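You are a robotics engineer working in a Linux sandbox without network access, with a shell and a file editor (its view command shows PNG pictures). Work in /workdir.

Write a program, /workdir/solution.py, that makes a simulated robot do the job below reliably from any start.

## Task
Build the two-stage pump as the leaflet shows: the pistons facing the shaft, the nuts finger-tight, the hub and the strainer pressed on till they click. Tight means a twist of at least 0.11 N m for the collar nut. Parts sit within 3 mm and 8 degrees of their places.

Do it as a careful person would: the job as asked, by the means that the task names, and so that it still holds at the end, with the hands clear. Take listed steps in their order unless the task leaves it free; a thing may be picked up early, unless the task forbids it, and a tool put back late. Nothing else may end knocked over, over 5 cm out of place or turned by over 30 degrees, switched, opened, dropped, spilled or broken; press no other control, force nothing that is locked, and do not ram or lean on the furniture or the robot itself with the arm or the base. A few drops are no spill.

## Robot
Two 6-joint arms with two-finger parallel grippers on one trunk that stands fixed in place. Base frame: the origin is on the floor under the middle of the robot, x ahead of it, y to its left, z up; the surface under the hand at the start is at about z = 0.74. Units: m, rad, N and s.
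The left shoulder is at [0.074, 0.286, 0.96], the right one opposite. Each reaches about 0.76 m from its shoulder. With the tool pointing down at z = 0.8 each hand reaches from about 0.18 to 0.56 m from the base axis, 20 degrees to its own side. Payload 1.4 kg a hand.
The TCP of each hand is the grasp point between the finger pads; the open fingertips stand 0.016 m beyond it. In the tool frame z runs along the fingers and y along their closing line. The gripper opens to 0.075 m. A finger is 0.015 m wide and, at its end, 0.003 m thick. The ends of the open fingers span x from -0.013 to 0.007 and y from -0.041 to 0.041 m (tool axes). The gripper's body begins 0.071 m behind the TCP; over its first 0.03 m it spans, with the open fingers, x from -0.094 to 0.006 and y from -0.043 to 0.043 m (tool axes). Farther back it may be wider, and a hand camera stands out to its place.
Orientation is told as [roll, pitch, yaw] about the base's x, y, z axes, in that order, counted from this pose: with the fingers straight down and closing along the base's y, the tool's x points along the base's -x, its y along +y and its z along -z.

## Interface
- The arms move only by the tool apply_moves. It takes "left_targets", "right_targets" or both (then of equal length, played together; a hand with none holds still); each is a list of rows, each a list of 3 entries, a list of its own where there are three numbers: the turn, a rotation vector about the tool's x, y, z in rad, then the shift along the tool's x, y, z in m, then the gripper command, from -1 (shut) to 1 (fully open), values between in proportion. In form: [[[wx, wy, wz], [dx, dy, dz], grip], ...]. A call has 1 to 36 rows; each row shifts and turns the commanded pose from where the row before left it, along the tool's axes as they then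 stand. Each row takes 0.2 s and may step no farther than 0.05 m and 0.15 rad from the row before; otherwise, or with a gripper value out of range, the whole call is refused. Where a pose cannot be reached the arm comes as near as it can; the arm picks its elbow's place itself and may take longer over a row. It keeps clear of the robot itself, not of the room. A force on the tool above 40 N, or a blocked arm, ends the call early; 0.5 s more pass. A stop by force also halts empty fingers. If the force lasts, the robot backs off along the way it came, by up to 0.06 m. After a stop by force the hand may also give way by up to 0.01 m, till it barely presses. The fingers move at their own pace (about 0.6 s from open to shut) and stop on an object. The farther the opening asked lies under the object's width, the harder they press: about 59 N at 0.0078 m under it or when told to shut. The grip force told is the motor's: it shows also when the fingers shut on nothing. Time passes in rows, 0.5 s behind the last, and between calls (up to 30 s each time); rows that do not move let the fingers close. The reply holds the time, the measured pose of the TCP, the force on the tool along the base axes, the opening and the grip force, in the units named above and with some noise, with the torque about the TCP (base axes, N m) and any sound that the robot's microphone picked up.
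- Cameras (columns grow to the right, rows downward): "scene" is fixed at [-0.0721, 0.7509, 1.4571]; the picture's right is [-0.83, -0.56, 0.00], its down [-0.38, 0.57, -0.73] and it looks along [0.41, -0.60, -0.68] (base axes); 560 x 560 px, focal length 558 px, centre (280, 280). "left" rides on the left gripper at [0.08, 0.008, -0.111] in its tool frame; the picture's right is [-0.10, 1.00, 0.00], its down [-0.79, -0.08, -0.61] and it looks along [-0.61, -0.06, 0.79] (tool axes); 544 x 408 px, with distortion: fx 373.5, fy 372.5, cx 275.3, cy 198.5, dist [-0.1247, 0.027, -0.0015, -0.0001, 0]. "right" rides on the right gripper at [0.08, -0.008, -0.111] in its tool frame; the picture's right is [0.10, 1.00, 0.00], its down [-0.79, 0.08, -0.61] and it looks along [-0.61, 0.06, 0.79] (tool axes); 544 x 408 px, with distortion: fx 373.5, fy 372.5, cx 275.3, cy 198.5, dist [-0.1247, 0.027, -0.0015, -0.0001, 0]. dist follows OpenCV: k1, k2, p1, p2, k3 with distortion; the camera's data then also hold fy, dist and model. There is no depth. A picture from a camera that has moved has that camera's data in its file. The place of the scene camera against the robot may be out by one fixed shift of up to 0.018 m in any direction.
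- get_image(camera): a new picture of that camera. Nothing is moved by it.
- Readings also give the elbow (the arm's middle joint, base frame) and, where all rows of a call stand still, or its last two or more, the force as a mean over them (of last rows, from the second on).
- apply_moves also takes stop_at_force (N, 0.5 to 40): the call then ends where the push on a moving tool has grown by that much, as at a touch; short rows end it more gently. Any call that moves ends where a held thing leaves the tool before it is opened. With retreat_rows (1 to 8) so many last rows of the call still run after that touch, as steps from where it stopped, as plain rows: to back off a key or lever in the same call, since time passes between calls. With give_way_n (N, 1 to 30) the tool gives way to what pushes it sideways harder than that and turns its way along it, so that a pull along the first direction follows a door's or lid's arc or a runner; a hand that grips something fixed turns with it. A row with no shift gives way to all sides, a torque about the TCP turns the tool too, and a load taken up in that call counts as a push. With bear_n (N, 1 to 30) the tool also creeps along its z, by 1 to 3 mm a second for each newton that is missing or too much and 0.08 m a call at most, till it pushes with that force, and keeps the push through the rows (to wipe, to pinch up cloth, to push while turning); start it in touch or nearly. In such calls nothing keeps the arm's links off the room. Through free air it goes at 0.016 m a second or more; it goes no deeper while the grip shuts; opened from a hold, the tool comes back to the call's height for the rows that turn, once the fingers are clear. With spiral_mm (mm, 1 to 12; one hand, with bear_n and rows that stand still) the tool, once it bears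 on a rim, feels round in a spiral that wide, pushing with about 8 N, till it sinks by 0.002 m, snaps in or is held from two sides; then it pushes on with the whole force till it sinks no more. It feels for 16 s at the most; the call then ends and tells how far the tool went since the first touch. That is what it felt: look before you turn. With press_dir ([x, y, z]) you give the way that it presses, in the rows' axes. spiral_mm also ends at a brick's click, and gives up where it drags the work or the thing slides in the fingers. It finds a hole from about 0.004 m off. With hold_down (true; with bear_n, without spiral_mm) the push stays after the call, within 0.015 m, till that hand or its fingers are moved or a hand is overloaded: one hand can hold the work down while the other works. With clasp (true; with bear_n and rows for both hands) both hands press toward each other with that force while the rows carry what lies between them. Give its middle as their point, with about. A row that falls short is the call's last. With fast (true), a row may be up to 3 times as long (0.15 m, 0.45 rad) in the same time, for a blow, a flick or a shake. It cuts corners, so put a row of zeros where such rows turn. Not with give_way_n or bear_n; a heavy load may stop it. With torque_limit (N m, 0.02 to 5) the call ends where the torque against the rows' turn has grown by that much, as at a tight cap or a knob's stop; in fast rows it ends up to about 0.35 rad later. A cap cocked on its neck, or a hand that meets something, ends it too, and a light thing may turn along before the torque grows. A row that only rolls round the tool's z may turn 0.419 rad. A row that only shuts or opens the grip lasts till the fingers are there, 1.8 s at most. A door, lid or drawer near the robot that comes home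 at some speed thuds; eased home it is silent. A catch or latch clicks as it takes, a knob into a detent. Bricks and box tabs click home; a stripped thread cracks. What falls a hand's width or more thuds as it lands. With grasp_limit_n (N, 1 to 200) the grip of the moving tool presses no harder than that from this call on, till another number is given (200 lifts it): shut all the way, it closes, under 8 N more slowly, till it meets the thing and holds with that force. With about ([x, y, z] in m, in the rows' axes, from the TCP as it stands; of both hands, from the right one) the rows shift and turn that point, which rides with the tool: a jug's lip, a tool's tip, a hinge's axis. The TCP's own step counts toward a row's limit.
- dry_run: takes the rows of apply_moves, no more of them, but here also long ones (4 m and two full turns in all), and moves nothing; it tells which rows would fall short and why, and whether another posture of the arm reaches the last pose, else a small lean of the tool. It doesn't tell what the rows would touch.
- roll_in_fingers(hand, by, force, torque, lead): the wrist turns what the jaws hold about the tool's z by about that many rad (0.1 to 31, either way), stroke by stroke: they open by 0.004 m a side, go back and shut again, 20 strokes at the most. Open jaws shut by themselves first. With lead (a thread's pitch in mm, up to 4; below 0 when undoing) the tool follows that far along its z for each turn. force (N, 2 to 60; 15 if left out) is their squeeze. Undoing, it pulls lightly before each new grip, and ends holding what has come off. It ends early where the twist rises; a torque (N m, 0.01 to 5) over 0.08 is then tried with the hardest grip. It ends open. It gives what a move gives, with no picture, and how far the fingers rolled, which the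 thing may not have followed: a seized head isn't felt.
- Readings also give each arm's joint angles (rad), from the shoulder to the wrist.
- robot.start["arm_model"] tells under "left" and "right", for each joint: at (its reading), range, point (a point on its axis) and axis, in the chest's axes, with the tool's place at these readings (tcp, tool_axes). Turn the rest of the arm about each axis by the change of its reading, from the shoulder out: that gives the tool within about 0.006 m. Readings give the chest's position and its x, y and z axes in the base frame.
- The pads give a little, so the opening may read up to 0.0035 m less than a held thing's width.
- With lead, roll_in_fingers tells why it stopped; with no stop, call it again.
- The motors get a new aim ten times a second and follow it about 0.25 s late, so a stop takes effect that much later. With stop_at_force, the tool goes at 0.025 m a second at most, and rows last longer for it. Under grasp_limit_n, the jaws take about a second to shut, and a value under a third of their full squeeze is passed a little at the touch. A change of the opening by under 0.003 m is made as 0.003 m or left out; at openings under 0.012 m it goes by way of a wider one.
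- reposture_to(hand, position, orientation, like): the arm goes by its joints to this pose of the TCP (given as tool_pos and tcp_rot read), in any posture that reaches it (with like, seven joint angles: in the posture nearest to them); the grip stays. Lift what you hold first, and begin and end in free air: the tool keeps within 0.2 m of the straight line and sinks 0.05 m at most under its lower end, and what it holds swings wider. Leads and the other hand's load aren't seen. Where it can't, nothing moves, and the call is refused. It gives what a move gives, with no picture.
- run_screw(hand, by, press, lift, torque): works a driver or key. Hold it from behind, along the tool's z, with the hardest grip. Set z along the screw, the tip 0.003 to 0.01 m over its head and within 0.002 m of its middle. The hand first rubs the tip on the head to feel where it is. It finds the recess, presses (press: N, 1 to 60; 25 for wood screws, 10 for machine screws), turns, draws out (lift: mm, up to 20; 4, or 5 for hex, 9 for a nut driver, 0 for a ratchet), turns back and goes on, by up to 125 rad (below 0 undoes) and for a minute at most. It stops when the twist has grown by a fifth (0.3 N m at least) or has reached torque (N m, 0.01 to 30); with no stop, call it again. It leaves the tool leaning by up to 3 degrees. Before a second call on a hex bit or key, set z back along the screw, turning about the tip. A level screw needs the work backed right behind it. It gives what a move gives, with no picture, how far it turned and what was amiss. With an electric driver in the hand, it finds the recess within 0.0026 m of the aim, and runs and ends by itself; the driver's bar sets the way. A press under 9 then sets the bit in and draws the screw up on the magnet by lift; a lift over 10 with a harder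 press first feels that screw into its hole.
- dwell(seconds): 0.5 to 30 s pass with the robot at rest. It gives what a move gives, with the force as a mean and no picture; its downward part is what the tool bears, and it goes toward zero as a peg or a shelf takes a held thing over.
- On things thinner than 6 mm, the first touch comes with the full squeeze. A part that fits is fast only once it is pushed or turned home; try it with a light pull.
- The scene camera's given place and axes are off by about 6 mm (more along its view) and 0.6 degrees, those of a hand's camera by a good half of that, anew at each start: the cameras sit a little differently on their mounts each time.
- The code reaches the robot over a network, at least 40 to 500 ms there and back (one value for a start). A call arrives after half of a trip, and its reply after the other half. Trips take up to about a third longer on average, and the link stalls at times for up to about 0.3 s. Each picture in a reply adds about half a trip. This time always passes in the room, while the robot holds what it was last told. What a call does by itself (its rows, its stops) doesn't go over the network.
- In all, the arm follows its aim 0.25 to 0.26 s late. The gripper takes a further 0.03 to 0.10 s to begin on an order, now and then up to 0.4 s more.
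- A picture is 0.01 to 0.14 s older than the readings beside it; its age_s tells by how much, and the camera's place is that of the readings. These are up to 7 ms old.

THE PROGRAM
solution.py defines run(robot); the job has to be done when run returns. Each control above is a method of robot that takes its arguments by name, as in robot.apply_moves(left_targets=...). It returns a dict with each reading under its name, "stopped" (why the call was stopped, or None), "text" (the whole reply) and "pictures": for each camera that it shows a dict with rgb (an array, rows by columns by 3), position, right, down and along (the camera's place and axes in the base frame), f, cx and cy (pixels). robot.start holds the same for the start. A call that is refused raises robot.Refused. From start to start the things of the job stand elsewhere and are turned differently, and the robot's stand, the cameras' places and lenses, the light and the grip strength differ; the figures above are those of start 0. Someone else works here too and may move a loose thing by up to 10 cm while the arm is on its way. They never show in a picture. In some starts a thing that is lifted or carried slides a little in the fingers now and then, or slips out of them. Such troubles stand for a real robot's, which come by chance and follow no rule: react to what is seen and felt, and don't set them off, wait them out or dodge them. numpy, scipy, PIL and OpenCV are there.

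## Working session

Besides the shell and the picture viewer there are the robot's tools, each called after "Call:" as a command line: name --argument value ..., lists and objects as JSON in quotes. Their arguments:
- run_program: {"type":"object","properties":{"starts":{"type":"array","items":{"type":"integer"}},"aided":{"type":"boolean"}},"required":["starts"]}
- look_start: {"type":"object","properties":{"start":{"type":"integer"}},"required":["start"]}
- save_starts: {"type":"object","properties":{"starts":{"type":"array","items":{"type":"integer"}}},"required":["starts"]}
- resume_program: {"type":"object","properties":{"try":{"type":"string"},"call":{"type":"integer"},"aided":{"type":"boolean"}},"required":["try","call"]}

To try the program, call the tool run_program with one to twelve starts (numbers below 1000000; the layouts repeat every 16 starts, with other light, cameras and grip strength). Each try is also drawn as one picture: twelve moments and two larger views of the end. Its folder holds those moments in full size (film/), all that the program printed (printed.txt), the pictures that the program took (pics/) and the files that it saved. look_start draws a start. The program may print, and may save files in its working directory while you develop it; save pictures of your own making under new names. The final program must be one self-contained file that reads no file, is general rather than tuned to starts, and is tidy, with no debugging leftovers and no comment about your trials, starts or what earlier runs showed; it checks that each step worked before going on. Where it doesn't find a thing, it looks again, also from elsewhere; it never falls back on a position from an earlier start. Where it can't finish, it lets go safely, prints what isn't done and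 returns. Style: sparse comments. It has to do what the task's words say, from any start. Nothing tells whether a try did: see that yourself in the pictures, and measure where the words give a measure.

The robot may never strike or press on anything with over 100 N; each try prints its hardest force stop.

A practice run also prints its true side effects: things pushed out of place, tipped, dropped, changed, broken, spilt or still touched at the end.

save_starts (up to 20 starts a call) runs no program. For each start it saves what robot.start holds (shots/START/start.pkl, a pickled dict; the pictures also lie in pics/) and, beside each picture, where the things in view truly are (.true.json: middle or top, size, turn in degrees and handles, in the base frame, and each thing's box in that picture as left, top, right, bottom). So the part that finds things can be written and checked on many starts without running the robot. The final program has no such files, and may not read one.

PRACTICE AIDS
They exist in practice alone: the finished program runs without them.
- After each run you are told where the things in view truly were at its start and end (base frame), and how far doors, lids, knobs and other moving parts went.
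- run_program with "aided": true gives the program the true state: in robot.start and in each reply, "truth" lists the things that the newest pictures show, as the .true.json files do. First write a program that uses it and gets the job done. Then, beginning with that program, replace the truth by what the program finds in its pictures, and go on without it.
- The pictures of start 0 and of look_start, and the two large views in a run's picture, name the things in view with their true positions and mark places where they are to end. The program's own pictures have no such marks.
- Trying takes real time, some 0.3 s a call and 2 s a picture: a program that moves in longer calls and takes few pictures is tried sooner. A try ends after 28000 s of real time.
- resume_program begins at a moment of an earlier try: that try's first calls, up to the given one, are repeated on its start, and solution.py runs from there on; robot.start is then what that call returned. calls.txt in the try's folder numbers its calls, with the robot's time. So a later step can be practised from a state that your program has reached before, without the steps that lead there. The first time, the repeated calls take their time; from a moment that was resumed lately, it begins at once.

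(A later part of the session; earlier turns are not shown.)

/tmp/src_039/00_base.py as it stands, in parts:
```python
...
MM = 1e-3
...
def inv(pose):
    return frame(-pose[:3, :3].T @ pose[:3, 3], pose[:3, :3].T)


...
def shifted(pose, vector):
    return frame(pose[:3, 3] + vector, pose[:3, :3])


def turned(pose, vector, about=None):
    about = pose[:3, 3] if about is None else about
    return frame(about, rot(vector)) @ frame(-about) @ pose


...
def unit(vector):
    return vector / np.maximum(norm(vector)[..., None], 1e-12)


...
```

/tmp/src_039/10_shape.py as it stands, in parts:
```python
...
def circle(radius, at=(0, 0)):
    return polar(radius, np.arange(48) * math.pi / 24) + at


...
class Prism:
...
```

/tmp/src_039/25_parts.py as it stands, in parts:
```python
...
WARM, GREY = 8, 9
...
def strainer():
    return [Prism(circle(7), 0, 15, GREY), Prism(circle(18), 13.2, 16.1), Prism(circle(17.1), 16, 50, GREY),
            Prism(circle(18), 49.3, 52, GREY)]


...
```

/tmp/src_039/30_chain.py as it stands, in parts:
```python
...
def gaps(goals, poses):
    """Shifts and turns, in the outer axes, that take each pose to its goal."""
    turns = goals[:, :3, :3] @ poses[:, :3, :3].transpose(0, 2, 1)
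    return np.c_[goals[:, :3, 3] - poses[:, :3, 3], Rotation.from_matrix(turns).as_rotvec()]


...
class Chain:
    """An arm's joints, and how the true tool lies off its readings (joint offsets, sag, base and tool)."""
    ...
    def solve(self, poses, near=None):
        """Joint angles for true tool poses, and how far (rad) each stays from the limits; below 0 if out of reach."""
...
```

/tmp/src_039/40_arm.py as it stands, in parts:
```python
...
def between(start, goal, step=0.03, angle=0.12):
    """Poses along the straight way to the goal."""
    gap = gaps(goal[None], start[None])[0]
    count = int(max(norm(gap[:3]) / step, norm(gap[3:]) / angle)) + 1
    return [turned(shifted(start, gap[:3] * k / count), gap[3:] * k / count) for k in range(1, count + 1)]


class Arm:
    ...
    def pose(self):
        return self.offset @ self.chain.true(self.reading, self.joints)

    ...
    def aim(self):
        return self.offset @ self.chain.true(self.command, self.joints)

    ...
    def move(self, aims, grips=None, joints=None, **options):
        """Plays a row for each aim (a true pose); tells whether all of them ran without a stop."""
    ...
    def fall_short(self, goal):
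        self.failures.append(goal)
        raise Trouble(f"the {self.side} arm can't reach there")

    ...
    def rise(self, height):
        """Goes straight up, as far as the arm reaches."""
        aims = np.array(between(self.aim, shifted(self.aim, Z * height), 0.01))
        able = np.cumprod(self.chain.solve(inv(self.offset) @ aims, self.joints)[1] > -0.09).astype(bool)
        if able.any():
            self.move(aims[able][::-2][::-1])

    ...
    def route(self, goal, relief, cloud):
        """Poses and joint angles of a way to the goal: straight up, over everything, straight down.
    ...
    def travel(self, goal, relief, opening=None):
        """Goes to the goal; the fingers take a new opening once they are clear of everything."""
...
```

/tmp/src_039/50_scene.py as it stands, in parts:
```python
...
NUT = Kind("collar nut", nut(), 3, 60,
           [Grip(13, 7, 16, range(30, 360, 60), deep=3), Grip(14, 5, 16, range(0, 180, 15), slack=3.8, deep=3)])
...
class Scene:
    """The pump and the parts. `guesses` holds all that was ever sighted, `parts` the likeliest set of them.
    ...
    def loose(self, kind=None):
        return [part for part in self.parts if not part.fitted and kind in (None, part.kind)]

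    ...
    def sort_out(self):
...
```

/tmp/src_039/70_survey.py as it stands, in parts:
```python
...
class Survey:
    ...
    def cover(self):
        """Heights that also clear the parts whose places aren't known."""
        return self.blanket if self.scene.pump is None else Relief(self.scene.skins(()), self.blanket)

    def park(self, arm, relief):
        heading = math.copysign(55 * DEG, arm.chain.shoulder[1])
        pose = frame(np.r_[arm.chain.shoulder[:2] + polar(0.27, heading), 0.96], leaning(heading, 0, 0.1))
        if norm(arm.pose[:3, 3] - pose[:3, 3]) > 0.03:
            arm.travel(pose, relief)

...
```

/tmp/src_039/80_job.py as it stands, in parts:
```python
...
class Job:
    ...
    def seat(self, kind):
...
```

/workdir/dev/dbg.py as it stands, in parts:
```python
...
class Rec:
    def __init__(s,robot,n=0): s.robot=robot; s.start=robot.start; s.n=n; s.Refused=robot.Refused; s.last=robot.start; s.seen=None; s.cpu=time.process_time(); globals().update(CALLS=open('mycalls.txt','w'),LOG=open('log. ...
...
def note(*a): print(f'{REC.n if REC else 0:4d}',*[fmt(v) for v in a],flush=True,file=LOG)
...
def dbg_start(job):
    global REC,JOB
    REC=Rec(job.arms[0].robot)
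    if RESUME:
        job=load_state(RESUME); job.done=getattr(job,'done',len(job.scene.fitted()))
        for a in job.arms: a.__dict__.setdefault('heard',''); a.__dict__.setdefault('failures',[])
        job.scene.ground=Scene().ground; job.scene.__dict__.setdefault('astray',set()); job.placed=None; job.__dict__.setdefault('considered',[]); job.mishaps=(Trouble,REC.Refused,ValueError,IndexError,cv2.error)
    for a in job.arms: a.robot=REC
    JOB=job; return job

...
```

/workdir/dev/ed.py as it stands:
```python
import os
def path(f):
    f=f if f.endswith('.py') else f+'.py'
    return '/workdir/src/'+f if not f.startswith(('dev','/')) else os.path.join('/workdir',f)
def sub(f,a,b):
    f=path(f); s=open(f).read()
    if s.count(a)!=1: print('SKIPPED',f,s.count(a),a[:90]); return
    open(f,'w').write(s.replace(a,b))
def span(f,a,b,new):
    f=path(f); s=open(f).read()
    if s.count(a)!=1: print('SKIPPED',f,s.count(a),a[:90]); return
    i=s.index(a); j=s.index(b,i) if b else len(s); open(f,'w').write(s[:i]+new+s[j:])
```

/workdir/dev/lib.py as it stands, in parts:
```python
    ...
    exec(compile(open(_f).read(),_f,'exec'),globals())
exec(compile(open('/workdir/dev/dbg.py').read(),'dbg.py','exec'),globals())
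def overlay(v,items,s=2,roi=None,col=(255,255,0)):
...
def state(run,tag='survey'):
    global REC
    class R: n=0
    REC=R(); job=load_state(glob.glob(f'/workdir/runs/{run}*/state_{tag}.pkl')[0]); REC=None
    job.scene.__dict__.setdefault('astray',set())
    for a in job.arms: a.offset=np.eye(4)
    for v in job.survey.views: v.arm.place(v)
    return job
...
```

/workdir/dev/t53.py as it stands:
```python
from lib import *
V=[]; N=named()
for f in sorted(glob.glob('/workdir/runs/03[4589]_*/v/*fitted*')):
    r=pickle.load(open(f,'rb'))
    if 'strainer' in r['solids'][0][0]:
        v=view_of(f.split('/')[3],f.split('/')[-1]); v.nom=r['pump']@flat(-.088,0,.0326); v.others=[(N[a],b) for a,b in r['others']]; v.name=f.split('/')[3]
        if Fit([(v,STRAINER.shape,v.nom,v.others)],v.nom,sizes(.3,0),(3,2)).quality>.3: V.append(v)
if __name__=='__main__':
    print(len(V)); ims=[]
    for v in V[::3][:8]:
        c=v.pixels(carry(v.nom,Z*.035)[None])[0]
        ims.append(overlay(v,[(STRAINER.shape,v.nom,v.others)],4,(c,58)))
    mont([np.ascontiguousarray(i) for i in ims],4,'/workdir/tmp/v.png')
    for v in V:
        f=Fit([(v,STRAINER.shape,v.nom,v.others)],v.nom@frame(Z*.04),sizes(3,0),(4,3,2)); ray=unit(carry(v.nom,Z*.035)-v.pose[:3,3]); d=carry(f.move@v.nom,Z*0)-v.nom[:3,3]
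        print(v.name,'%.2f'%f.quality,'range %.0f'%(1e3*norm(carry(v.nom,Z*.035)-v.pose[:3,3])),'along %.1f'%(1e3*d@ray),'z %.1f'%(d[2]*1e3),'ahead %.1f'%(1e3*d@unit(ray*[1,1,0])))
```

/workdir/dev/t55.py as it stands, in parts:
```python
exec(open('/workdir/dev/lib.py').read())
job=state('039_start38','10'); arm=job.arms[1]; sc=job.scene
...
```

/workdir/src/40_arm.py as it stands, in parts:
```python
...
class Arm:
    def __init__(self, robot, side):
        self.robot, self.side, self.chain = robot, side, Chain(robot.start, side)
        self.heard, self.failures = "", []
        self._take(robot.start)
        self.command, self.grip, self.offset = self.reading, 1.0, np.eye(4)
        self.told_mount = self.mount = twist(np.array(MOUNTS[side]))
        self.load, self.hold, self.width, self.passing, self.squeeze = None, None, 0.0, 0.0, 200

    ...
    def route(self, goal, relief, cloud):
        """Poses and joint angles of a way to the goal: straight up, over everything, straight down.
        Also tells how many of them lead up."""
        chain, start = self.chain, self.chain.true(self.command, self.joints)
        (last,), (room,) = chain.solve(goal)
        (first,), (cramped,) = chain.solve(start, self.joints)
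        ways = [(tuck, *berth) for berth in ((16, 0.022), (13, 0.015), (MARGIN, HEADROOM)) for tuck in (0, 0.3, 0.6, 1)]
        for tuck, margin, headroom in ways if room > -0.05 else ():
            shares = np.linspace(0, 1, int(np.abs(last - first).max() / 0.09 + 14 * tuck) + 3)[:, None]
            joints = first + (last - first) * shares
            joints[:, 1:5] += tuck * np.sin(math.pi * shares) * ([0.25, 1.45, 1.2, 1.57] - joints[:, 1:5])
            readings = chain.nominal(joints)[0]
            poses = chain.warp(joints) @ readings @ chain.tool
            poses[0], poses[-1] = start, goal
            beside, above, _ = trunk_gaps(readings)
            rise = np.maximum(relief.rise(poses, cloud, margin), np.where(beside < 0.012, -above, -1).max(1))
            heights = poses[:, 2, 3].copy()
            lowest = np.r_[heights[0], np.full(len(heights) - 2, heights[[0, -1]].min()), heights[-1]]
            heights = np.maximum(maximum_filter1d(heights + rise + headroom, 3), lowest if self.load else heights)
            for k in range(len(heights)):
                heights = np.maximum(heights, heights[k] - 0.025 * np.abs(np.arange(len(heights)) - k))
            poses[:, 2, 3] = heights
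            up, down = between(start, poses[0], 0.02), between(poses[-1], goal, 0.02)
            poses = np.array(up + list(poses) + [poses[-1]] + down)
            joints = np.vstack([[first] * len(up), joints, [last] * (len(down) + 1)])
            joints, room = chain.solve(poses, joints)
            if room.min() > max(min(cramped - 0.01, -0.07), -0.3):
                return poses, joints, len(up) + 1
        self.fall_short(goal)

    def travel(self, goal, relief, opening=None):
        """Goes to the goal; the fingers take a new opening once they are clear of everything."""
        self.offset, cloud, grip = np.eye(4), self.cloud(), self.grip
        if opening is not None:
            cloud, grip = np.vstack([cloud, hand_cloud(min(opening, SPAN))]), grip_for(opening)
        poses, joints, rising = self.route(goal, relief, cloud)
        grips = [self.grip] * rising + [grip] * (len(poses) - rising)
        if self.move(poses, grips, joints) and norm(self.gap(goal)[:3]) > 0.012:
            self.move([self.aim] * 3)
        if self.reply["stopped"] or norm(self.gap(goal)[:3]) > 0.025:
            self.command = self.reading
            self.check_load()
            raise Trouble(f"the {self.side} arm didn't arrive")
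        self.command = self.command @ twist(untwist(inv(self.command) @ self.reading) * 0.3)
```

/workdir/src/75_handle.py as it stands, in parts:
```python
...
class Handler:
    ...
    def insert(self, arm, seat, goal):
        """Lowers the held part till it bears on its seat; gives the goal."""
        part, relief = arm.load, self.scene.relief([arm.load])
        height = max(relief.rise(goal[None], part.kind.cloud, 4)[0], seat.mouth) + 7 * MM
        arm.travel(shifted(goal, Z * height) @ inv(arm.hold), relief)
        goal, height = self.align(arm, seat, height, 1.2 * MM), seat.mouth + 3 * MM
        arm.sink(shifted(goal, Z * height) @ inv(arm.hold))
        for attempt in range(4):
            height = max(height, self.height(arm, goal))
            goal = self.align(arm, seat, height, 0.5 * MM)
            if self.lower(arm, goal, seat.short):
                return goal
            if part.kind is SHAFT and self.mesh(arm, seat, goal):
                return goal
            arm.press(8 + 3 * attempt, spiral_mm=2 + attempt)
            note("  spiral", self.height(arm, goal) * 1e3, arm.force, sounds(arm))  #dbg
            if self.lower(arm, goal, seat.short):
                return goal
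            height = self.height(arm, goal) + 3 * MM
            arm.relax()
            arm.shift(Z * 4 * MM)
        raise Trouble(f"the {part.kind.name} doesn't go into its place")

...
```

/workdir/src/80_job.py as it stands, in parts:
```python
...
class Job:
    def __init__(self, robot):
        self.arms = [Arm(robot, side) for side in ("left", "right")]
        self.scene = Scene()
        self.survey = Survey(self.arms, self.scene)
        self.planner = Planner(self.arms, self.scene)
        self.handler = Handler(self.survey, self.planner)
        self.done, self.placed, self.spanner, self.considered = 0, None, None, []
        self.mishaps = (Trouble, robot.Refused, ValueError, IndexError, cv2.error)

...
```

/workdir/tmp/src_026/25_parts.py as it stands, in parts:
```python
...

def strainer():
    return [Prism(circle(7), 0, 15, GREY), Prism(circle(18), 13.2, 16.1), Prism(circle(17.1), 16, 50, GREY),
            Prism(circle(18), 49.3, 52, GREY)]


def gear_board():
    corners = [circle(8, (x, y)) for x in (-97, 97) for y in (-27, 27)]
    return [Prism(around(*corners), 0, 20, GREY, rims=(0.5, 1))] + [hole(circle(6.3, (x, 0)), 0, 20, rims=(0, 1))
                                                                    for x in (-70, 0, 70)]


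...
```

```bash
cd /workdir && cat src/55_detect.py
```

```text
# ---------------------------------------------------------------- finding parts in a picture

EDGE_SAMPLES, TINT_SAMPLES, TILE = 56, 12, 24
SHIFTS = np.mgrid[-12:13:2, -12:13:2].reshape(2, -1).T


def spaced(weights, count):
    total = np.cumsum(weights)
    return np.searchsorted(total, (np.arange(count) + 0.5) * total[-1] / count)


@functools.cache
def looks(kind, rest, elevation):
    """Poses of a resting part at many turns, with the edges and tints that a camera on the -x side sees of each."""
    shape, pose = kind.shape, kind.rests[rest]
    period = 2 * math.pi if rest else 0 if kind is PLATE else kind.period
    step = 0.0055 if period < math.pi else 0.004 if (kind, rest) == (SHAFT, 1) else 0.008
    count = int(period * max(shape.radius, 0.02) / step) + 1
    rows = []
    for yaw in np.arange(count) * period / count:
        placed = flat(yaw=yaw) @ pose
        middle = carry(placed, shape.middle)
        eye = carry(inv(placed), middle + 0.27 * rot(Y * elevation * DEG) @ -X)
        edges = shape.outline(eye)
        length = norm(np.cross(shape.tangents[edges], unit(eye - shape.points[edges])))
        edges = edges[spaced(shape.weights[edges] ** 2 * length, EDGE_SAMPLES)]
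        tints = shape.true_colours(eye, placed[2, :3])
        tints = tints if len(tints) else np.array([0])
        tints = tints[spaced(np.bincount(shape.patches[tints])[shape.patches[tints]] ** -0.7, TINT_SAMPLES)]
        points = carry(placed, np.vstack([shape.points[edges], shape.spots[tints]])) - middle
        rows.append((shifted(placed, -middle), middle[2], points, shape.tangents[edges] @ placed[:3, :3].T,
                     shape.colours[tints]))
    return [np.array(column) for column in zip(*rows)]


def glare(kind, lying):
    """A lying shaft mirrors the mat, so less of its outline shows."""
    return 0.06 * bool(kind is SHAFT and lying)


def unexplained(view, known):
    """The picture's layers without the edges of the known solids."""
    layers = view.layers()
    marks = np.zeros((8, *layers.shape[1:]), np.uint8)
    for shape, pose in known:
        _, _, pixels, normals, _ = view.edges(shape, pose)
        marks[layer_of(normals), pixels[:, 1].round().astype(int), pixels[:, 0].round().astype(int)] = 1
    marks = np.array([cv2.dilate(mark, np.ones((7, 7))) for mark in marks]) > 0
    marks = marks | np.roll(marks, 1, 0) | np.roll(marks, -1, 0)
    layers[:8][marks] = np.minimum(layers[:8][marks], 0.15)
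    layers[8:] -= 1
    return layers


def suspects(view, wanted, known, area, level=TABLE):
    """Rough poses about that level, with scores, at which the wanted (kind, rest) pairs match the picture."""
    if view.pose[2, 3] < level + 0.05:
        return []
    view = view.shrunk(np.clip((view.pose[2, 3] - level) / 0.26, 0.35, 1))
    layers, eye, border = unexplained(view, known), view.pose[:3, 3], 16
    busy = cv2.blur((layers[:8].max(0) > 0.6).astype(np.float32), (2 * TILE, 2 * TILE)) > 0.05
    layers = np.pad(layers.astype(np.float32), ((0, 0), (border, border), (border, border)))
    strides = np.array([1, layers.shape[2]])
    weights = np.r_[np.full(EDGE_SAMPLES, 1 / EDGE_SAMPLES), np.full(TINT_SAMPLES, 0.3 / TINT_SAMPLES)].astype(np.float32)
    tiles = np.mgrid[TILE // 2:busy.shape[1]:TILE, TILE // 2:busy.shape[0]:TILE].reshape(2, -1).T
    found = []
    for tile, spot in zip(tiles, view.on_level(tiles, level + 0.012)):
        ray = unit(spot - eye)
        if not busy[tile[1], tile[0]] or norm(spot - eye) > 0.43 or not area(spot):
            continue
        bearing = flat(yaw=math.atan2(ray[1], ray[0]))
        sets = [looks(kind, rest, 8 * round(math.asin(-ray[2]) / DEG / 8)) for kind, rest in wanted]
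        poses, heights, points, tangents, tints = (np.concatenate(column) for column in zip(*sets))
        heights = heights + level + 0.003
        points = carry(bearing, points) + (eye + ray * ((heights - eye[2]) / ray[2])[:, None])[:, None]
        pixels, normals, _ = view.normals(points[:, :EDGE_SAMPLES], carry(bearing, tangents))
        pixels = np.concatenate([pixels, view.pixels(points[:, EDGE_SAMPLES:])], 1)
        seen = view.shows(pixels, 0)
        cells = np.round(pixels + border).astype(int) @ strides + np.c_[layer_of(normals), tints] * layers[0].size
        cells = np.where(seen, cells, 0)
        scores = np.einsum("ij,ijk->ik", weights * seen, layers.take(cells[..., None] + SHIFTS @ strides, mode="clip"))
        scores /= np.maximum(seen @ weights / weights.sum(), 0.7)[:, None]
        first = 0
        for (kind, rest), one in zip(wanted, sets):
            own = scores[first:first + len(one[0])]
            k, shift = np.unravel_index(own.argmax(), own.shape)
            if own[k, shift] > 0.38 - glare(kind, rest):
                middle = view.on_level(tile + SHIFTS[shift], heights[first + k])[0]
                found.append((own[k, shift], kind, rest, shifted(bearing @ poses[first + k], middle)))
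            first += len(own)
    kept = []
    for suspect in sorted(found, key=lambda row: -row[0]):
        score, kind, rest, pose = suspect
        middle = carry(pose, kind.shape.middle)
        near = [other for other in kept if norm(carry(other[3], other[1].shape.middle) - middle) < 0.014]
        odd = rest >= kind.usual
        if odd and (sum(other[2] >= other[1].usual for other in kept) > 11 or sum(other[1] is kind for other in near) > 3):
            continue
        if not any(other[1:3] == (kind, rest) or other[0] > score + 0.15 for other in near):
            kept.append(suspect)
    return kept


def tint_match(view, kind, pose, others):
    """How well the part's coloured faces show their colours; the worst face counts most."""
    shape = kind.shape
    index = shape.true_colours(carry(inv(pose), view.pose[:3, 3]), pose[2, :3])
    index = index[view.clear(carry(pose, shape.spots[index] + shape.spot_normals[index] * 1.5 * MM), others)]
    columns, rows = view.pixels(carry(pose, shape.spots[index])).T.round().astype(int)
    shown = view.tints[shape.colours[index] - WARM, rows % view.rgb.shape[0], columns % view.rgb.shape[1]]
    patches = shape.patches[index]
    return min([(shown[patches == patch].sum() + 3) / ((patches == patch).sum() + 3) for patch in set(patches)] + [1])


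def refit(view, kind, pose, others, spread):
    """Fits a resting part whose place is known to about `spread` mm."""
    about = frame(carry(pose, kind.shape.middle))
    far = 2.6 * spread * MM * view.focal[0] / norm(about[:3, 3] - view.pose[:3, 3])
    reaches = [reach for reach in (12, 7, 4) if reach < far] + [3, 2]
    if tilt_of(pose) < LEVEL:
        sigma = sizes((spread, spread, 2), (0, 0, 6 if kind.period and kind is not PLATE else 0))
        return Fit([(view, kind.shape, pose, others)], about, sigma, reaches)
    sigma = sizes((spread, spread, 3), 6)
    rolled = [pose @ flat(yaw=spin) for spin in turns(72 if kind is SHAFT else 360)]
    fits = [Fit([(view, kind.shape, pose, others)], about, sigma, [max(reaches[0], 6), *reaches[1:]]) for pose in rolled]
    best, pose = max(zip(fits, rolled), key=lambda pair: pair[0].quality)
    for _ in range(2 if best.quality > 0.22 else 0):
        fit = best_fit([(view, kind.shape, best.move @ pose, others)], about, sigma, (4, 3, 2), scatter(sizes(1.5, 3), 7))
        gain, fit.move = fit.quality - best.quality, fit.move @ best.move
        best = fit
        if gain < 0.03:
            break
    return best


def spin_scores(view, marks, poses, others):
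    """How much of the marks is seen in the picture, for each of their poses."""
    scores = []
    for pose in poses:
        _, _, pixels, normals, weight = view.edges(marks, pose, others)
        offsets, strength = view.crossings(pixels, normals, 2) if len(weight) else (np.zeros((0, 1)), 0)
        scores.append(weight @ ((strength * np.exp(-0.5 * offsets ** 2)).max(1) - 0.15))
    return np.array(scores)


def spin_shaft(view, part, others):
    """Turns the shaft's model, tooth by tooth, till its eccentric lies on that in the pictures."""
    poses = [part.pose @ flat(yaw=k * SHAFT.period) for k in range(10)]
    scores = 0.6 * part.spins + spin_scores(view, SHAFT.shape, poses, others)
    note("  throw", scores - scores.max())  #dbg
    part.pose, part.spins = poses[scores.argmax()], np.roll(scores, -scores.argmax())


def spin_plate(view, part, others):
    """Turns the port plate's model till its holes lie on those in the pictures."""
    yaws, level = np.arange(120) * 3 * DEG, part.pose @ flat(yaw=-yaw_of(part.pose))
    boss = [(PLATE_BOSS, part.pose)]
    part.spins = 0.7 * part.spins + spin_scores(view, PLATE_HOLES, [level @ flat(yaw=yaw) for yaw in yaws], others + boss)
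    part.pose = level @ flat(yaw=yaws[part.spins.argmax()])
    part.pose = Fit([(view, PLATE_HOLES, part.pose, others + boss)], part.pose, sizes(0, (0, 0, 2)), (3, 2)).move @ part.pose


def candidates(view, scene, floor_for):
    """Kinds and rough poses for the loose parts in a picture."""
    eye, kinds = view.pose[:3, 3], [kind for kind in KINDS if len(scene.fitted(kind)) < kind.count]
    astray = [(kind, rest) for kind in kinds if kind in scene.astray for rest in range(len(kind.rests))]
    found = suspects(view, [(kind, rest) for kind in kinds for rest in range(kind.usual)], scene.fixed(), scene.in_reach)
    if astray:
        known = scene.solids([part for part in scene.loose() if part.kind in scene.astray and not (part.upright and part.belief > 3)])
        found += suspects(view, astray, known, scene.in_reach)
        for level in TABLE + np.array([0.045, 0.08]):
            found += suspects(view, astray, known, lambda spot: scene.floor.grown(15)[scene.floor.cells(spot)] > level - 0.02, level)
    for _, kind, _, rough in found:
        roughs = [rough]
        if kind is PISTON and tilt_of(rough) < LEVEL or kind is STRAINER and abs(rough[2, 2]) < 0.1:
            roughs.append(turned(rough, Z * math.pi, carry(rough, X * -1.5 * MM if kind is PISTON else kind.shape.middle)))
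        yield from ((kind, pose) for rough in roughs for pose in scene.footings(kind, rough, eye, floor_for(kind)))
    for part in scene.loose():
        if not part.upright and norm(part.middle - eye) < 0.36 and view.shows(view.pixels(part.middle[None])).all():
            yield part.kind, part.pose


def sightings(view, scene):
    """The loose parts that a picture shows, the surest first."""
    known, found, eye, floor_for = scene.fixed(), [], view.pose[:3, 3], functools.cache(scene.floor_for)
    for kind, placed in candidates(view, scene, floor_for):
        fit = refit(view, kind, placed, known, 2)
        if tilt_of(placed) > LEVEL and fit.quality > 0.25:
            pose = fit.move @ placed
            bedded = floor_for(kind).bed(pose, kind.cloud, eye - carry(pose, kind.shape.middle))
            if norm(bedded[:3, 3] - pose[:3, 3]) > 3 * MM:
                fit, placed = refit(view, kind, bedded, known, 2), bedded
        part = Part(kind, fit.move @ placed)
        part.lift, part.range = fit.state[2], norm(part.middle - eye)
        match = min(fit.quality, fit.weakest + 0.12) + glare(kind, tilt_of(placed) > 1)
        part.belief = (match - 0.25) * math.sqrt(min(fit.count, 500)) / 5
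        if tilt_of(placed) > LEVEL:
            afloat = -floor_for(kind).rise(part.pose[None], kind.cloud, 1.5)[0]
            part.belief *= 0.9 * (not part.upright) * np.clip(1.6 - afloat / (8 * MM), 0.3, 1)
        if part.belief > 0.25:
            part.belief *= min(1, 1.4 * tint_match(view, kind, part.pose, known)) ** 2
            found += [part] * bool(part.belief > 0.25)
    kept = []
    for part in sorted(found, key=lambda part: -part.belief):
        cloud = carry(part.pose, part.kind.cloud)
        outlines = [cv2.convexHull(view.pixels(carry(other.pose, other.kind.shape.hull)).astype(np.float32))
                    for other in kept if other.kind is not BOARD or part.kind is BOARD or part.middle[2] < TABLE + 0.02]
        samples = view.pixels(cloud[::max(1, len(cloud) // 40)]).tolist()
        if np.mean([any(cv2.pointPolygonTest(outline, sample, False) > 0 for outline in outlines) for sample in samples]) < 0.45:
            kept.append(part)
    return kept


def take_stock(view, scene, close=False):
    """Updates the loose parts by a picture; a close one is trusted over what was known. Returns those it shows."""
    seen, shifts = [], []
    for new in sightings(view, scene):
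        new.pose = shifted(new.pose, -Z * new.lift * new.upright)
        twins = [part for part in scene.guesses if part.kind is new.kind and part not in seen and not part.fitted
                 and norm(part.middle - new.middle) < 0.018 and part.pose[:3, 2] @ new.pose[:3, 2] > 0.9
                 and part.upright == new.upright]
        part = twins[0] if twins else new
        if twins:
            shifts += [new.middle - part.middle] * bool(new.upright and new.range < 0.3)
            if new.range < part.range or close and new.range < 0.3:
                spin = yaw_of(inv(new.pose) @ part.pose) * new.upright
                rest = wrap(spin, part.kind.period) if part.kind.period and part.kind is not PLATE else 0
                part.pose = new.pose @ flat(yaw=spin - rest)
                part.range = new.range
            part.belief, part.lift = min(part.belief + new.belief, 5), new.lift
        else:
            scene.guesses.append(new)
        if part.kind is PLATE:
            new.spins = part.spins
            spin_plate(view, new, scene.fixed())
            part.spins, part.pose = new.spins, part.pose @ flat(yaw=yaw_of(inv(part.pose) @ new.pose))
        seen.append(part)
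    for part in [part for part in scene.guesses if not part.fitted and part not in seen]:
        if close and shifts and norm(part.middle - view.tool[:3, 3]) < 0.16 and not scene.by_pump(part):
            part.pose = shifted(part.pose, np.median(shifts, 0) * [1, 1, 0])
        others = scene.solids([part] + [other for other in scene.parts if other not in seen and not other.fitted
                                        and norm(other.middle - part.middle) < 0.02])
        if norm(part.middle - view.pose[:3, 3]) < 0.36 and view.clear(carry(part.pose, part.kind.crown), others).mean() > 0.85:
            if refit(view, part.kind, part.pose, others, 3).quality < 0.35 - glare(part.kind, not part.upright):
                part.belief = part.belief * 0.4 - 0.3
    scene.sort_out()
    return seen
```

```bash
cd /workdir/dev && cat > e1.py <<'E'
from ed import *
sub('40_arm','''    def __init__(self, robot, side):
        self.robot, self.side, self.chain = robot, side, Chain(robot.start, side)
''','''    def __init__(self, robot, side, scene):
        self.robot, self.side, self.scene, self.chain = robot, side, scene, Chain(robot.start, side)
''')
sub('40_arm','''        Also tells how many of them lead up."""''','''        Also tells how many of them lead up. None if there is no such way."""''')
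sub('40_arm','''                return poses, joints, len(up) + 1
        self.fall_short(goal)
''','''                return poses, joints, len(up) + 1
        return None

    def draw_in(self):
        """Gives an arm near its limits more room, by a small move that meets nothing; tells whether it did."""
        start, chain = self.aim, self.chain
        inward = unit((chain.shoulder - start[:3, 3]) * [1, 1, 0])
        ways = [[start] + between(start, turned(shifted(start, inward * back + Z * up), np.cross(Z, inward) * lean), 0.006, 0.05)
                for back in (0, 0.02, 0.045, -0.03) for up in (0, 0.02, 0.045) for lean in (0, 0.2, 0.4, -0.25)]
        rooms = [chain.solve(inv(self.offset) @ [*way, shifted(way[-1], Z * 0.06)], self.joints)[1] for way in ways]
        gains = np.array([room[-2:].sum() - rooms[0][-2:].sum() - 0.01 * len(room) for room in rooms])
        if not self.scene.parts or rooms[0].min() > 0.05:
            return False
        relief, cloud = self.scene.relief([self.load]), self.cloud()
        for k in np.argsort(-gains)[:(gains > 0).sum()]:
            rises = [relief.rise(ways[k], cloud, margin) for margin in (1.5, 6)]
            if rooms[k][:-1].min() > min(rooms[k][0], 0) - 0.03 and all(rise.max() < max(rise[0], -4 * MM) + MM for rise in rises):
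                note("  draw in", gaps(ways[k][-1][None], start[None])[0] * 1e3, rooms[0], rooms[k][-2:])  #dbg
                return self.move(ways[k][1:], joints=chain.solve(inv(self.offset) @ ways[k][1:], self.joints)[0])
        return False
''')
sub('40_arm','''        poses, joints, rising = self.route(goal, relief, cloud)
''','''        for attempt in range(4):
            if (way := self.route(goal, relief, cloud)) or attempt > 2 or not self.draw_in():
                break
        poses, joints, rising = way or self.fall_short(goal)
''')
sub('80_job','''        self.arms = [Arm(robot, side) for side in ("left", "right")]
        self.scene = Scene()
''','''        self.scene = Scene()
        self.arms = [Arm(robot, side, self.scene) for side in ("left", "right")]
''')
sub('dev/dbg.py',"a.__dict__.setdefault('heard','');","a.scene=job.scene; a.__dict__.setdefault('heard','');")
sub('dev/lib.py',"for a in job.arms: a.offset=np.eye(4)","for a in job.arms: a.offset=np.eye(4); a.scene=job.scene")
E
python e1.py; cd ..; cat > dev/stuck38.py <<'E'
def dbg_build(self):
    nut=self.scene.loose(NUT)[0]; nut.pose=self.seat(NUT).goals[0]; nut.fitted=True; self.scene.sort_out()
    a=self.arms[1]; note('joints',a.joints*100)
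    self.survey.park(a,self.scene.relief()); note('parked',a.pose[:3,3])
Job.build=dbg_build
E
./mk dbg resync stuck38 -r 039_start38:10; cat dev/t54.py | head -50
```

```text
039_start38 [' 577 STATE 10 real 1563 s sim 1.15e+03\n']
2902 lines
from t53 import *
def model(p):
    R,r,zt,c,zu,Rc,Rb,zb0,zb1,rb=p
    return Shape([Prism(circle(7),0,15,GREY),Prism(circle(Rb),zb0,zb1,rims=(1,W[0])),Prism(circle(rb),zb1-.1,zb1+.8,rims=(0,W[1]),sides=0),Prism(circle(Rc),16,50,GREY),
      Prism(circle(R),zu,zt-c,rims=(W[2],W[3])),Prism(circle(r),zt-c-.1,zt,GREY,rims=(0,1),sides=0)],1.2,.5)
W=[1,1,1,1]
def score(p):
    s=model(p); return np.mean([Fit([(v,s,v.nom,v.others)],v.nom@frame(Z*.04),sizes((.5,.5,.2),0),(3,2)).quality for v in V])
if __name__=='__main__':
    print(np.mean([Fit([(v,STRAINER.shape,v.nom,v.others)],v.nom@frame(Z*.04),sizes((.5,.5,.2),0),(3,2)).quality for v in V]))
    p=np.array([18,17.2,52,.9,49.3,17.1,18,13.4,15.3,17.3]); best=score(p); print(best)
    for step in (.4,.2):
        for k in range(len(p)):
            for d in (step,-step):
                while True:
                    q=p.copy(); q[k]+=d
                    if q[3]<.3 or q[1]>q[0]-.2 or q[9]>q[6]-.2: break
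                    s=score(q)
                    if s<=best: break
                    p,best=q,s
        print(p,best,flush=True)
    s=model(p)
    # per-edge match
    acc={}
    for v in V:
        pose=Fit([(v,s,v.nom,v.others)],v.nom@frame(Z*.04),sizes((.5,.5,.2),0),(3,2)).move@v.nom
        idx,_,px,n,w=v.edges(s,pose,v.others); o,st=v.crossings(px,n,2); m=(st*np.exp(-.5*o**2/.81)).max(1); off=o[np.arange(len(o)),st.argmax(1)]
        P=s.points[idx]*1e3; far=(s.points[idx][:,:2]@carry(inv(pose),v.pose[:3,3])[:2])<0
        for a,t,f,mm in zip(P,s.tangents[idx],far,m): acc.setdefault((round(norm(a[:2]),1),'side' if abs(t[2])>.5 else round(a[2],1),bool(f)),[]).append(mm)
    for k,x in acc.items(): print(k,len(x),'%.2f'%np.mean(x))
```

Call:
resume_program --try "039_start38" --call 624

```text
start 38: the program ran to its end; ended at 1224 s after 1 calls; force stops 0; side effects: none; picture: runs/040_start38/film.png
truly, at the start (base frame, m): drive shaft middle [0.445, -0.104, 0.79], turned -171.0 degrees; idler gear middle [0.351, 0.124, 0.761], turned 144.0 degrees; port plate middle [0.407, 0.436, 0.749], turned -66.0 degrees; eccentric bearing middle [0.381, -0.136, 0.747], turned -120.0 degrees; piston element middle [0.522, -0.378, 0.753], turned 106.0 degrees; piston element middle [0.392, -0.341, 0.753], turned -8.0 degrees; piston element middle [0.336, 0.057, 0.753], turned 95.0 degrees; bearing carrier middle [0.63, 0.375, 0.749], turned 121.0 degrees; shaft bearing middle [0.331, -0.347, 0.745], turned 127.0 degrees; bronze spacer middle [0.399, -0.211, 0.745], turned 86.0 degrees; drive spider middle [0.618, -0.056, 0.745], turned -152.0 degrees; collar nut middle [0.335, -0.025, 0.748], turned 128.0 degrees; collar nut middle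 [0.537, -0.206, 0.748], turned 30.0 degrees; collar nut middle [0.554, -0.098, 0.748], turned 122.0 degrees; coupling hub middle [0.291, -0.203, 0.752], turned -48.0 degrees; suction strainer middle [0.453, 0.171, 0.758], turned 53.0 degrees
truly, at the end (base frame, m): drive shaft middle [0.5, 0.05, 0.811], turned -145.0 degrees; idler gear middle [0.5, 0.02, 0.781], turned 126.0 degrees; port plate middle [0.5, 0.05, 0.793], turned -90.0 degrees; eccentric bearing middle [0.498, 0.049, 0.809], turned -55.0 degrees; piston element middle [0.5, 0.092, 0.805], turned 89.0 degrees; piston element middle [0.536, 0.03, 0.805], turned -32.0 degrees; piston element middle [0.463, 0.029, 0.805], turned -150.0 degrees; bearing carrier middle [0.49, 0.045, 0.828], turned 30.0 degrees; shaft bearing middle [0.331, -0.347, 0.745], turned 127.0 degrees; bronze spacer middle [0.399, -0.211, 0.745], turned 86.0 degrees; drive spider middle [0.618, -0.056, 0.745], turned -152.0 degrees; collar nut middle [0.541, 0.026, 0.834], turned 20.0 degrees; collar nut middle [0.5, 0.097, 0.841], turned 46.0 degrees; collar nut middle [0.459, 0.026, 0.834], turned 40.0 degrees; coupling hub middle [0.291, -0.203, 0.752], turned -48.0 degrees; suction strainer middle [0.453, 0.171, 0.758], turned 53.0 degrees
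The pump is built.
```

```bash
cd /workdir && cat runs/040_start38/log.txt | cut -c1-250; cut -c1-250 runs/040_start38/mycalls.txt
```

```text
 577 joints [76.8 118.3 45.9 102.1 183.8 49.0]
 578 parked [0.216 -0.522 0.959]
578 apply_moves right rows 27 {} cpu 0.19 wall 2.63 sim 6.6 | [0.212, -0.5133, 0.9532] [0.7, -1.0, -0.1] [0.02, 0.03, -0.02] op 0.0201 |  
      lead [-0.7 0.4 1.2 11.2 -3.0 4.5]
```

```bash
cd /workdir && cat > dev/stuck38.py <<'E'
def dbg_build(self):
    nut=self.scene.loose(NUT)[0]; nut.pose=self.seat(NUT).goals[0]; nut.fitted=True; self.scene.sort_out()
    a=self.arms[1]; a.command=shifted(a.command,np.array([-2.6,-.5,1.4])*MM); note('joints',a.joints*100)
    note('route', a.route(shifted(a.pose,[-.2,-.4,.08]),self.scene.relief(),a.cloud()) is not None)
    self.survey.park(a,self.survey.cover()); note('parked',a.pose[:3,3])
Job.build=dbg_build
E
./mk dbg resync stuck38 -r 039_start38:10
```

```text
039_start38 [' 577 STATE 10 real 1563 s sim 1.15e+03\n']
2903 lines
```

Call:
resume_program --try "039_start38" --call 624

```text
start 38: the program ran to its end; ended at 1227 s after 2 calls; force stops 0; side effects: none; picture: runs/041_start38/film.png
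truly, at the start (base frame, m): drive shaft middle [0.445, -0.104, 0.79], turned -171.0 degrees; idler gear middle [0.351, 0.124, 0.761], turned 144.0 degrees; port plate middle [0.407, 0.436, 0.749], turned -66.0 degrees; eccentric bearing middle [0.381, -0.136, 0.747], turned -120.0 degrees; piston element middle [0.522, -0.378, 0.753], turned 106.0 degrees; piston element middle [0.392, -0.341, 0.753], turned -8.0 degrees; piston element middle [0.336, 0.057, 0.753], turned 95.0 degrees; bearing carrier middle [0.63, 0.375, 0.749], turned 121.0 degrees; shaft bearing middle [0.331, -0.347, 0.745], turned 127.0 degrees; bronze spacer middle [0.399, -0.211, 0.745], turned 86.0 degrees; drive spider middle [0.618, -0.056, 0.745], turned -152.0 degrees; collar nut middle [0.335, -0.025, 0.748], turned 128.0 degrees; collar nut middle [0.537, -0.206, 0.748], turned 30.0 degrees; collar nut middle [0.554, -0.098, 0.748], turned 122.0 degrees; coupling hub middle [0.291, -0.203, 0.752], turned -48.0 degrees; suction strainer middle [0.453, 0.171, 0.758], turned 53.0 degrees
truly, at the end (base frame, m): drive shaft middle [0.5, 0.05, 0.811], turned -145.0 degrees; idler gear middle [0.5, 0.02, 0.781], turned 126.0 degrees; port plate middle [0.5, 0.05, 0.793], turned -90.0 degrees; piston element middle [0.536, 0.03, 0.805], turned -32.0 degrees; piston element middle [0.463, 0.029, 0.805], turned -150.0 degrees; bearing carrier middle [0.49, 0.045, 0.828], turned 30.0 degrees; shaft bearing middle [0.331, -0.347, 0.745], turned 127.0 degrees; bronze spacer middle [0.399, -0.211, 0.745], turned 86.0 degrees; drive spider middle [0.618, -0.056, 0.745], turned -152.0 degrees; collar nut middle [0.541, 0.026, 0.834], turned 20.0 degrees; collar nut middle [0.5, 0.097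, 0.841], turned 48.0 degrees; collar nut middle [0.459, 0.026, 0.834], turned 40.0 degrees; coupling hub middle [0.291, -0.203, 0.752], turned -48.0 degrees; suction strainer middle [0.453, 0.171, 0.758], turned 53.0 degrees
The pump is built.
```

```bash
cd /workdir && cat runs/041_start38/log.txt | cut -c1-250; cut -c1-250 runs/041_start38/mycalls.txt
```

```text
 577 joints [76.8 118.3 45.9 102.1 183.8 49.0]
 577 route False
 577   draw in [-33.8 -29.8 0.0 264.5 -300.0 0.0] [-0.037 -0.037 -1.000] [1.144 1.095]
 579 parked [0.218 -0.524 0.959]
578 apply_moves right rows 9 {} cpu 0.47 wall 1.39 sim 3.2 | [0.4668, 0.0608, 0.8637] [1.9, 1.2, -0.5] [0.01, 0.02, 0.01] op 0.0201 |  
      lead [-0.9 1.3 3.8 2.8 -13.9 -4.0]
579 apply_moves right rows 26 {} cpu 0.02 wall 2.29 sim 6.2 | [0.2146, -0.5152, 0.953] [0.5, 0.5, -0.9] [0.0, -0.01, -0.01] op 0.0201 |  
      lead [-3.3 2.3 1.4 5.3 -8.8 -0.4]
```

```bash
cd /workdir/dev && cat > e1.py <<'E'
from ed import *
span('40_arm','    def draw_in(self):','    def travel(','''    def draw_in(self):
        """Gives an arm near its limits more room, by a small move that meets nothing; tells whether it did."""
        start, inward = self.aim, unit((self.chain.shoulder - self.aim[:3, 3]) * [1, 1, 0])
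        ends = [turned(shifted(start, inward * back + Z * up), np.cross(Z, inward) * lean)
                for back in (0, 0.02, 0.045, -0.03) for up in (0, 0.02, 0.045) for lean in (0, 0.2, 0.4, -0.25)]
        ways = [np.array([start, *between(start, end, 0.006, 0.05), shifted(end, Z * 0.06)]) for end in ends]
        joints, rooms = zip(*(self.chain.solve(inv(self.offset) @ way, self.joints) for way in ways))
        if not self.scene.parts or rooms[0].min() > 0.05:
            return False
        worth = np.array([np.minimum(room[-2:], 0.3).sum() - 0.01 * len(room) for room in rooms])
        relief, cloud = self.scene.relief([self.load]), self.cloud()
        for k in np.argsort(-worth)[:(worth > worth[0]).sum()]:
            rises = np.array([relief.rise(ways[k], cloud, margin) for margin in (1.5, 6)])
            if rooms[k][:-1].min() > min(rooms[k][0], 0) - 0.03 and (rises < np.maximum(rises[:, :1], -7 * MM) + MM).all():
                note("  draw in", gaps(ends[k][None], start[None])[0] * 1e3, rooms[0], rooms[k][-2:])  #dbg
                return self.move(ways[k][1:-1], joints=joints[k][1:-1])
        return False

''')
span('25_parts','def strainer():','def gear_board','''def strainer():
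    return [Prism(circle(7), 0, 15, GREY), Prism(circle(17.6), 13.8, 17.1), Prism(circle(17.1), 16, 50, GREY),
            Prism(circle(18), 50.5, 50.9), Prism(circle(17.2), 50.8, 52.2, GREY, rims=(0, 1), sides=0)]


''')
E
python e1.py; cd ..; sed -n 1,210p src/10_shape.py | sed -n 20,210p
```

```text
def spun(outline, angle):
    return np.asarray(outline, float) @ rot(Z * angle)[:2, :2].T


class Prism:
    def __init__(self, outline, z0, z1, colour=None, cut=False, pose=None, rims=(1, 1), sides=1):
        self.outline, self.z0, self.z1 = np.asarray(outline, float), z0, z1
        self.colour, self.cut, self.rims, self.sides = colour, cut, rims, sides
        self.pose = np.eye(4) if pose is None else pose
        self.origin = self.outline.min(0) - 1
        self.mask = np.zeros(tuple((np.ptp(self.outline, axis=0) * 5 + 11).astype(int))[::-1], np.uint8)
        cv2.fillPoly(self.mask, [np.round((self.outline - self.origin) * 80).astype(np.int32)], 1, shift=4)

    def corners(self):
        return carry(self.pose, np.vstack([np.c_[self.outline, np.full(len(self.outline), z)]
                                           for z in (self.z0, self.z1)]))

    def holds(self, points):
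        local = carry(inv(self.pose), points)
        cell = np.clip(np.round((local[:, :2] - self.origin) * 5), 0, np.array(self.mask.shape[::-1]) - 1).astype(int)
        return (self.mask[cell[:, 1], cell[:, 0]] > 0) & (local[:, 2] > self.z0) & (local[:, 2] < self.z1)

    def edges(self, step):
        """Rows of point, tangent, two face normals, weight and the smoothness of the side there."""
        ring = np.c_[self.outline, np.zeros(len(self.outline))]
        legs = np.roll(ring, -1, 0) - ring
        out = np.cross(unit(legs), Z)
        stations = np.r_[0, np.cumsum(norm(legs))]
        count = max(16, int(stations[-1] / step))
        along = (np.arange(count) + 0.5) * stations[-1] / count
        leg = np.searchsorted(stations, along) - 1
        points = ring[leg] + unit(legs)[leg] * (along - stations[leg])[:, None]
        rows = []
        for z, up, weight in zip((self.z0, self.z1), (-Z, Z), self.rims):
            rows.append(np.c_[points + Z * z, unit(legs)[leg], out[leg], np.tile(np.r_[up, weight, 0], (count, 1))])
        before = np.roll(out, 1, 0)
        smooth = (before * out).sum(1) > 0.9
        levels = max(1, int((self.z1 - self.z0) / step))
        for z in self.z0 + (np.arange(levels) + 0.5) * (self.z1 - self.z0) / levels:
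            rows.append(np.c_[ring + Z * z, np.tile(Z, (len(ring), 1)), before, out,
                              np.full(len(ring), self.sides), smooth])
        rows = np.vstack(rows)
        rows[:, :3] = carry(self.pose, rows[:, :3])
        rows[:, 3:12] = (rows[:, 3:12].reshape(-1, 3) @ self.pose[:3, :3].T).reshape(-1, 9)
        return rows

    def faces(self, step):
        """Rows of point and normal on both ends and, if the prism is round, on its side."""
        low, high = self.outline.min(0), self.outline.max(0)
        grid = np.mgrid[low[0]:high[0]:step, low[1]:high[1]:step].reshape(2, -1).T + step / 3
        grid = grid[np.all([self.holds(carry(self.pose, np.c_[grid + side, np.full(len(grid), self.z1 - 0.05)]))
                            for side in polar(0.8, np.arange(4) * math.pi / 2)], 0)]
        rows = [np.c_[grid, np.tile(np.r_[z, up], (len(grid), 1))] for z, up in ((self.z0, -Z), (self.z1, Z))]
        if len(self.outline) == 48:
            ring = self.outline[::2]
            rows += [np.c_[ring, np.full(24, z), unit(ring - ring.mean(0)), np.zeros(24)]
                     for z in np.arange(self.z0 + step, self.z1 - step / 2, step)]
        rows = np.vstack(rows)
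        return np.c_[carry(self.pose, rows[:, :3]), rows[:, 3:] @ self.pose[:3, :3].T]


class Wedge:
    """The convex hull of some points."""
    colour, cut = None, False

    def __init__(self, points, weight=1):
        self.hull, self.weight = ConvexHull(np.array(points, float)), weight

    def corners(self):
        return self.hull.points

    def holds(self, points):
        return (points @ self.hull.equations[:, :3].T + self.hull.equations[:, 3] < 0).all(1)

    def edges(self, step):
        rows, normals = [], self.hull.equations[:, :3]
        for face, others in enumerate(self.hull.neighbors):
            for k, other in enumerate(others):
                if other > face and normals[face] @ normals[other] < 0.94:
                    a, b = self.hull.points[np.delete(self.hull.simplices[face], k)]
                    count = int(norm(b - a) / step) + 1
                    rows += [np.r_[a + (b - a) * (i + 0.5) / count, unit(b - a), normals[face], normals[other],
                                   self.weight, 0] for i in range(count)]
        return np.array(rows)


def hole(outline, z0, z1, **options):
    return Prism(outline, z0, z1, cut=True, **options)


class Shape:
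    """A solid made of pieces added and cut in turn, with the edges and colours that a camera sees of it."""

    def __init__(self, pieces, step=1.5, cell=0.6):
        self.pieces, self.cell = pieces, cell * MM
        corners = np.vstack([piece.corners() for piece in pieces if not piece.cut])
        self.low, self.high = corners.min(0) * MM, corners.max(0) * MM
        self.middle, self.radius = (self.low + self.high) / 2, norm(self.high - self.low) / 2
        hull = ConvexHull(corners * MM)
        self.hull, self.bounds = hull.points[hull.vertices], np.unique(hull.equations.round(5), axis=0)
        self.voxels = self._voxels(cell)
        self._edges(step)
        self._colours(step)

    def _piece_at(self, points):
        which = np.full(len(points), -1)
        for index, piece in enumerate(self.pieces):
            which[piece.holds(points)] = -1 if piece.cut else index
        return which

    def _voxels(self, cell):
        size = np.ceil((self.high - self.low) / self.cell).astype(int) + 2
        voxels = np.zeros(size, bool)
        for piece in self.pieces:
            span = (piece.corners() * MM - self.low) / self.cell + 1
            first, last = np.maximum(span.min(0).astype(int), 1), np.minimum(span.max(0).astype(int) + 1, size - 1)
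            part = tuple(slice(a, b) for a, b in zip(first, last))
            centres = (np.mgrid[part].reshape(3, -1).T - 0.5) * cell + self.low / MM
            voxels[part][piece.holds(centres).reshape(last - first)] = not piece.cut
        return voxels

    def _edges(self, step):
        rows = np.vstack([piece.edges(step) for piece in self.pieces])
        rows = rows[rows[:, 12] > 0]
        smooth = rows[:, 13] > 0
        first = unit(rows[:, 6:9] + rows[:, 9:12])
        second = np.cross(rows[:, 3:6], first)
        sides = np.array([first, second, -first, -second])
        filled = np.array([self._piece_at(rows[:, :3] + 0.45 * side) for side in sides])
        paint = np.array([str(piece.colour) for piece in self.pieces] + ["air"])[filled]
        count = (filled >= 0).sum(0)
        two_tone = (count == 2) & np.array([len(set(column)) > 2 for column in paint.T])
        keep = np.where(smooth, (filled[0] >= 0) != (filled[2] >= 0), (count % 2 == 1) | two_tone)
        rows, away = rows[keep], unit(((filled < 0)[..., None] * sides).sum(0))[keep]
        self.points, self.tangents, self.weights = rows[:, :3] * MM, rows[:, 3:6], rows[:, 12]
        self.normals, self.smooth = rows[:, 6:12].reshape(-1, 2, 3), smooth[keep]
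        self.away = np.where(self.smooth[:, None], first[keep] * np.where(filled[0, keep] < 0, 1, -1)[:, None], away)

    def _colours(self, step):
        spots = [np.zeros((0, 8))]
        for index, piece in enumerate(self.pieces):
            if piece.colour:
                rows = piece.faces(1.6 * step)
                inner = np.all([self._piece_at(rows[:, :3] - rows[:, 3:] * (0.2 + np.abs(rows[:, 3:] @ side) * 0.8)[:, None]
                                               + 0.8 * side) == index for side in (X, Y, -X, -Y)], 0)
                rows = rows[inner & (self._piece_at(rows[:, :3] + 0.3 * rows[:, 3:]) < 0)]
                spots.append(np.c_[rows, np.tile([index, piece.colour], (len(rows), 1))])
        spots = np.vstack(spots)
        self.spots, self.spot_normals = spots[:, :3] * MM, spots[:, 3:6]
        self.patches, self.colours = spots[:, 6:].astype(int).T

    def true_colours(self, eye, up):
        """Indices of the spots that are seen from the eye and don't mirror the ground."""
        rays = unit(eye - self.spots)
        facing = (rays * self.spot_normals).sum(1)
        index = np.flatnonzero((facing > 0.25) & ((2 * facing[:, None] * self.spot_normals - rays) @ up > 0.1))
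        return index[~self.hides(self.spots[index] + self.spot_normals[index] * 2 * self.cell, eye)]

    def skin(self, step):
        """Points all over the surface, about `step` mm apart."""
        cells = np.argwhere(self.voxels & ~binary_erosion(self.voxels))
        points = np.vstack([self.points, (cells - 0.5) * self.cell + self.low])
        boxes = ((points - self.low) / (step * MM)).astype(int) @ [1, 1000, 1000000]
        return points[np.unique(boxes, return_index=True)[1]]

    def holds(self, points):
        cell = np.clip((points - self.low) / self.cell + 1, 0, np.array(self.voxels.shape) - 1).astype(np.int32)
        return self.voxels[cell[..., 0], cell[..., 1], cell[..., 2]]

    def envelops(self, points):
        return (points @ self.bounds[:, :3].T + self.bounds[:, 3] < -MM).all(1)

    def hides(self, points, eye):
        rays = eye - points
        rays = np.where(np.abs(rays) < 1e-9, 1e-9, rays)
        near, far = (self.low - points) / rays, (self.high - points) / rays
        enter, leave = np.maximum(np.minimum(near, far).max(1), 0), np.minimum(np.maximum(near, far).min(1), 1)
        hit = enter < leave
        if hit.any():
            count = int(min(70, ((leave - enter) * norm(rays))[hit].max() / self.cell / 1.5)) + 2
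            steps = enter[hit, None] + (leave - enter)[hit, None] * np.linspace(0, 1, count) ** 1.3
            hit[hit] = self.holds(points[hit, None] + rays[hit, None] * steps[..., None]).any(1)
        return hit

    def outline(self, eye):
        """Indices of the edge samples that can be seen from the eye."""
        facing = np.einsum("ijk,ik->ij", self.normals, eye - self.points)
        index = np.flatnonzero(~self.smooth | (facing[:, 0] * facing[:, 1] < 0))
        return index[~self.hides(self.points[index] + self.away[index] * self.cell * 1.2, eye)]
```

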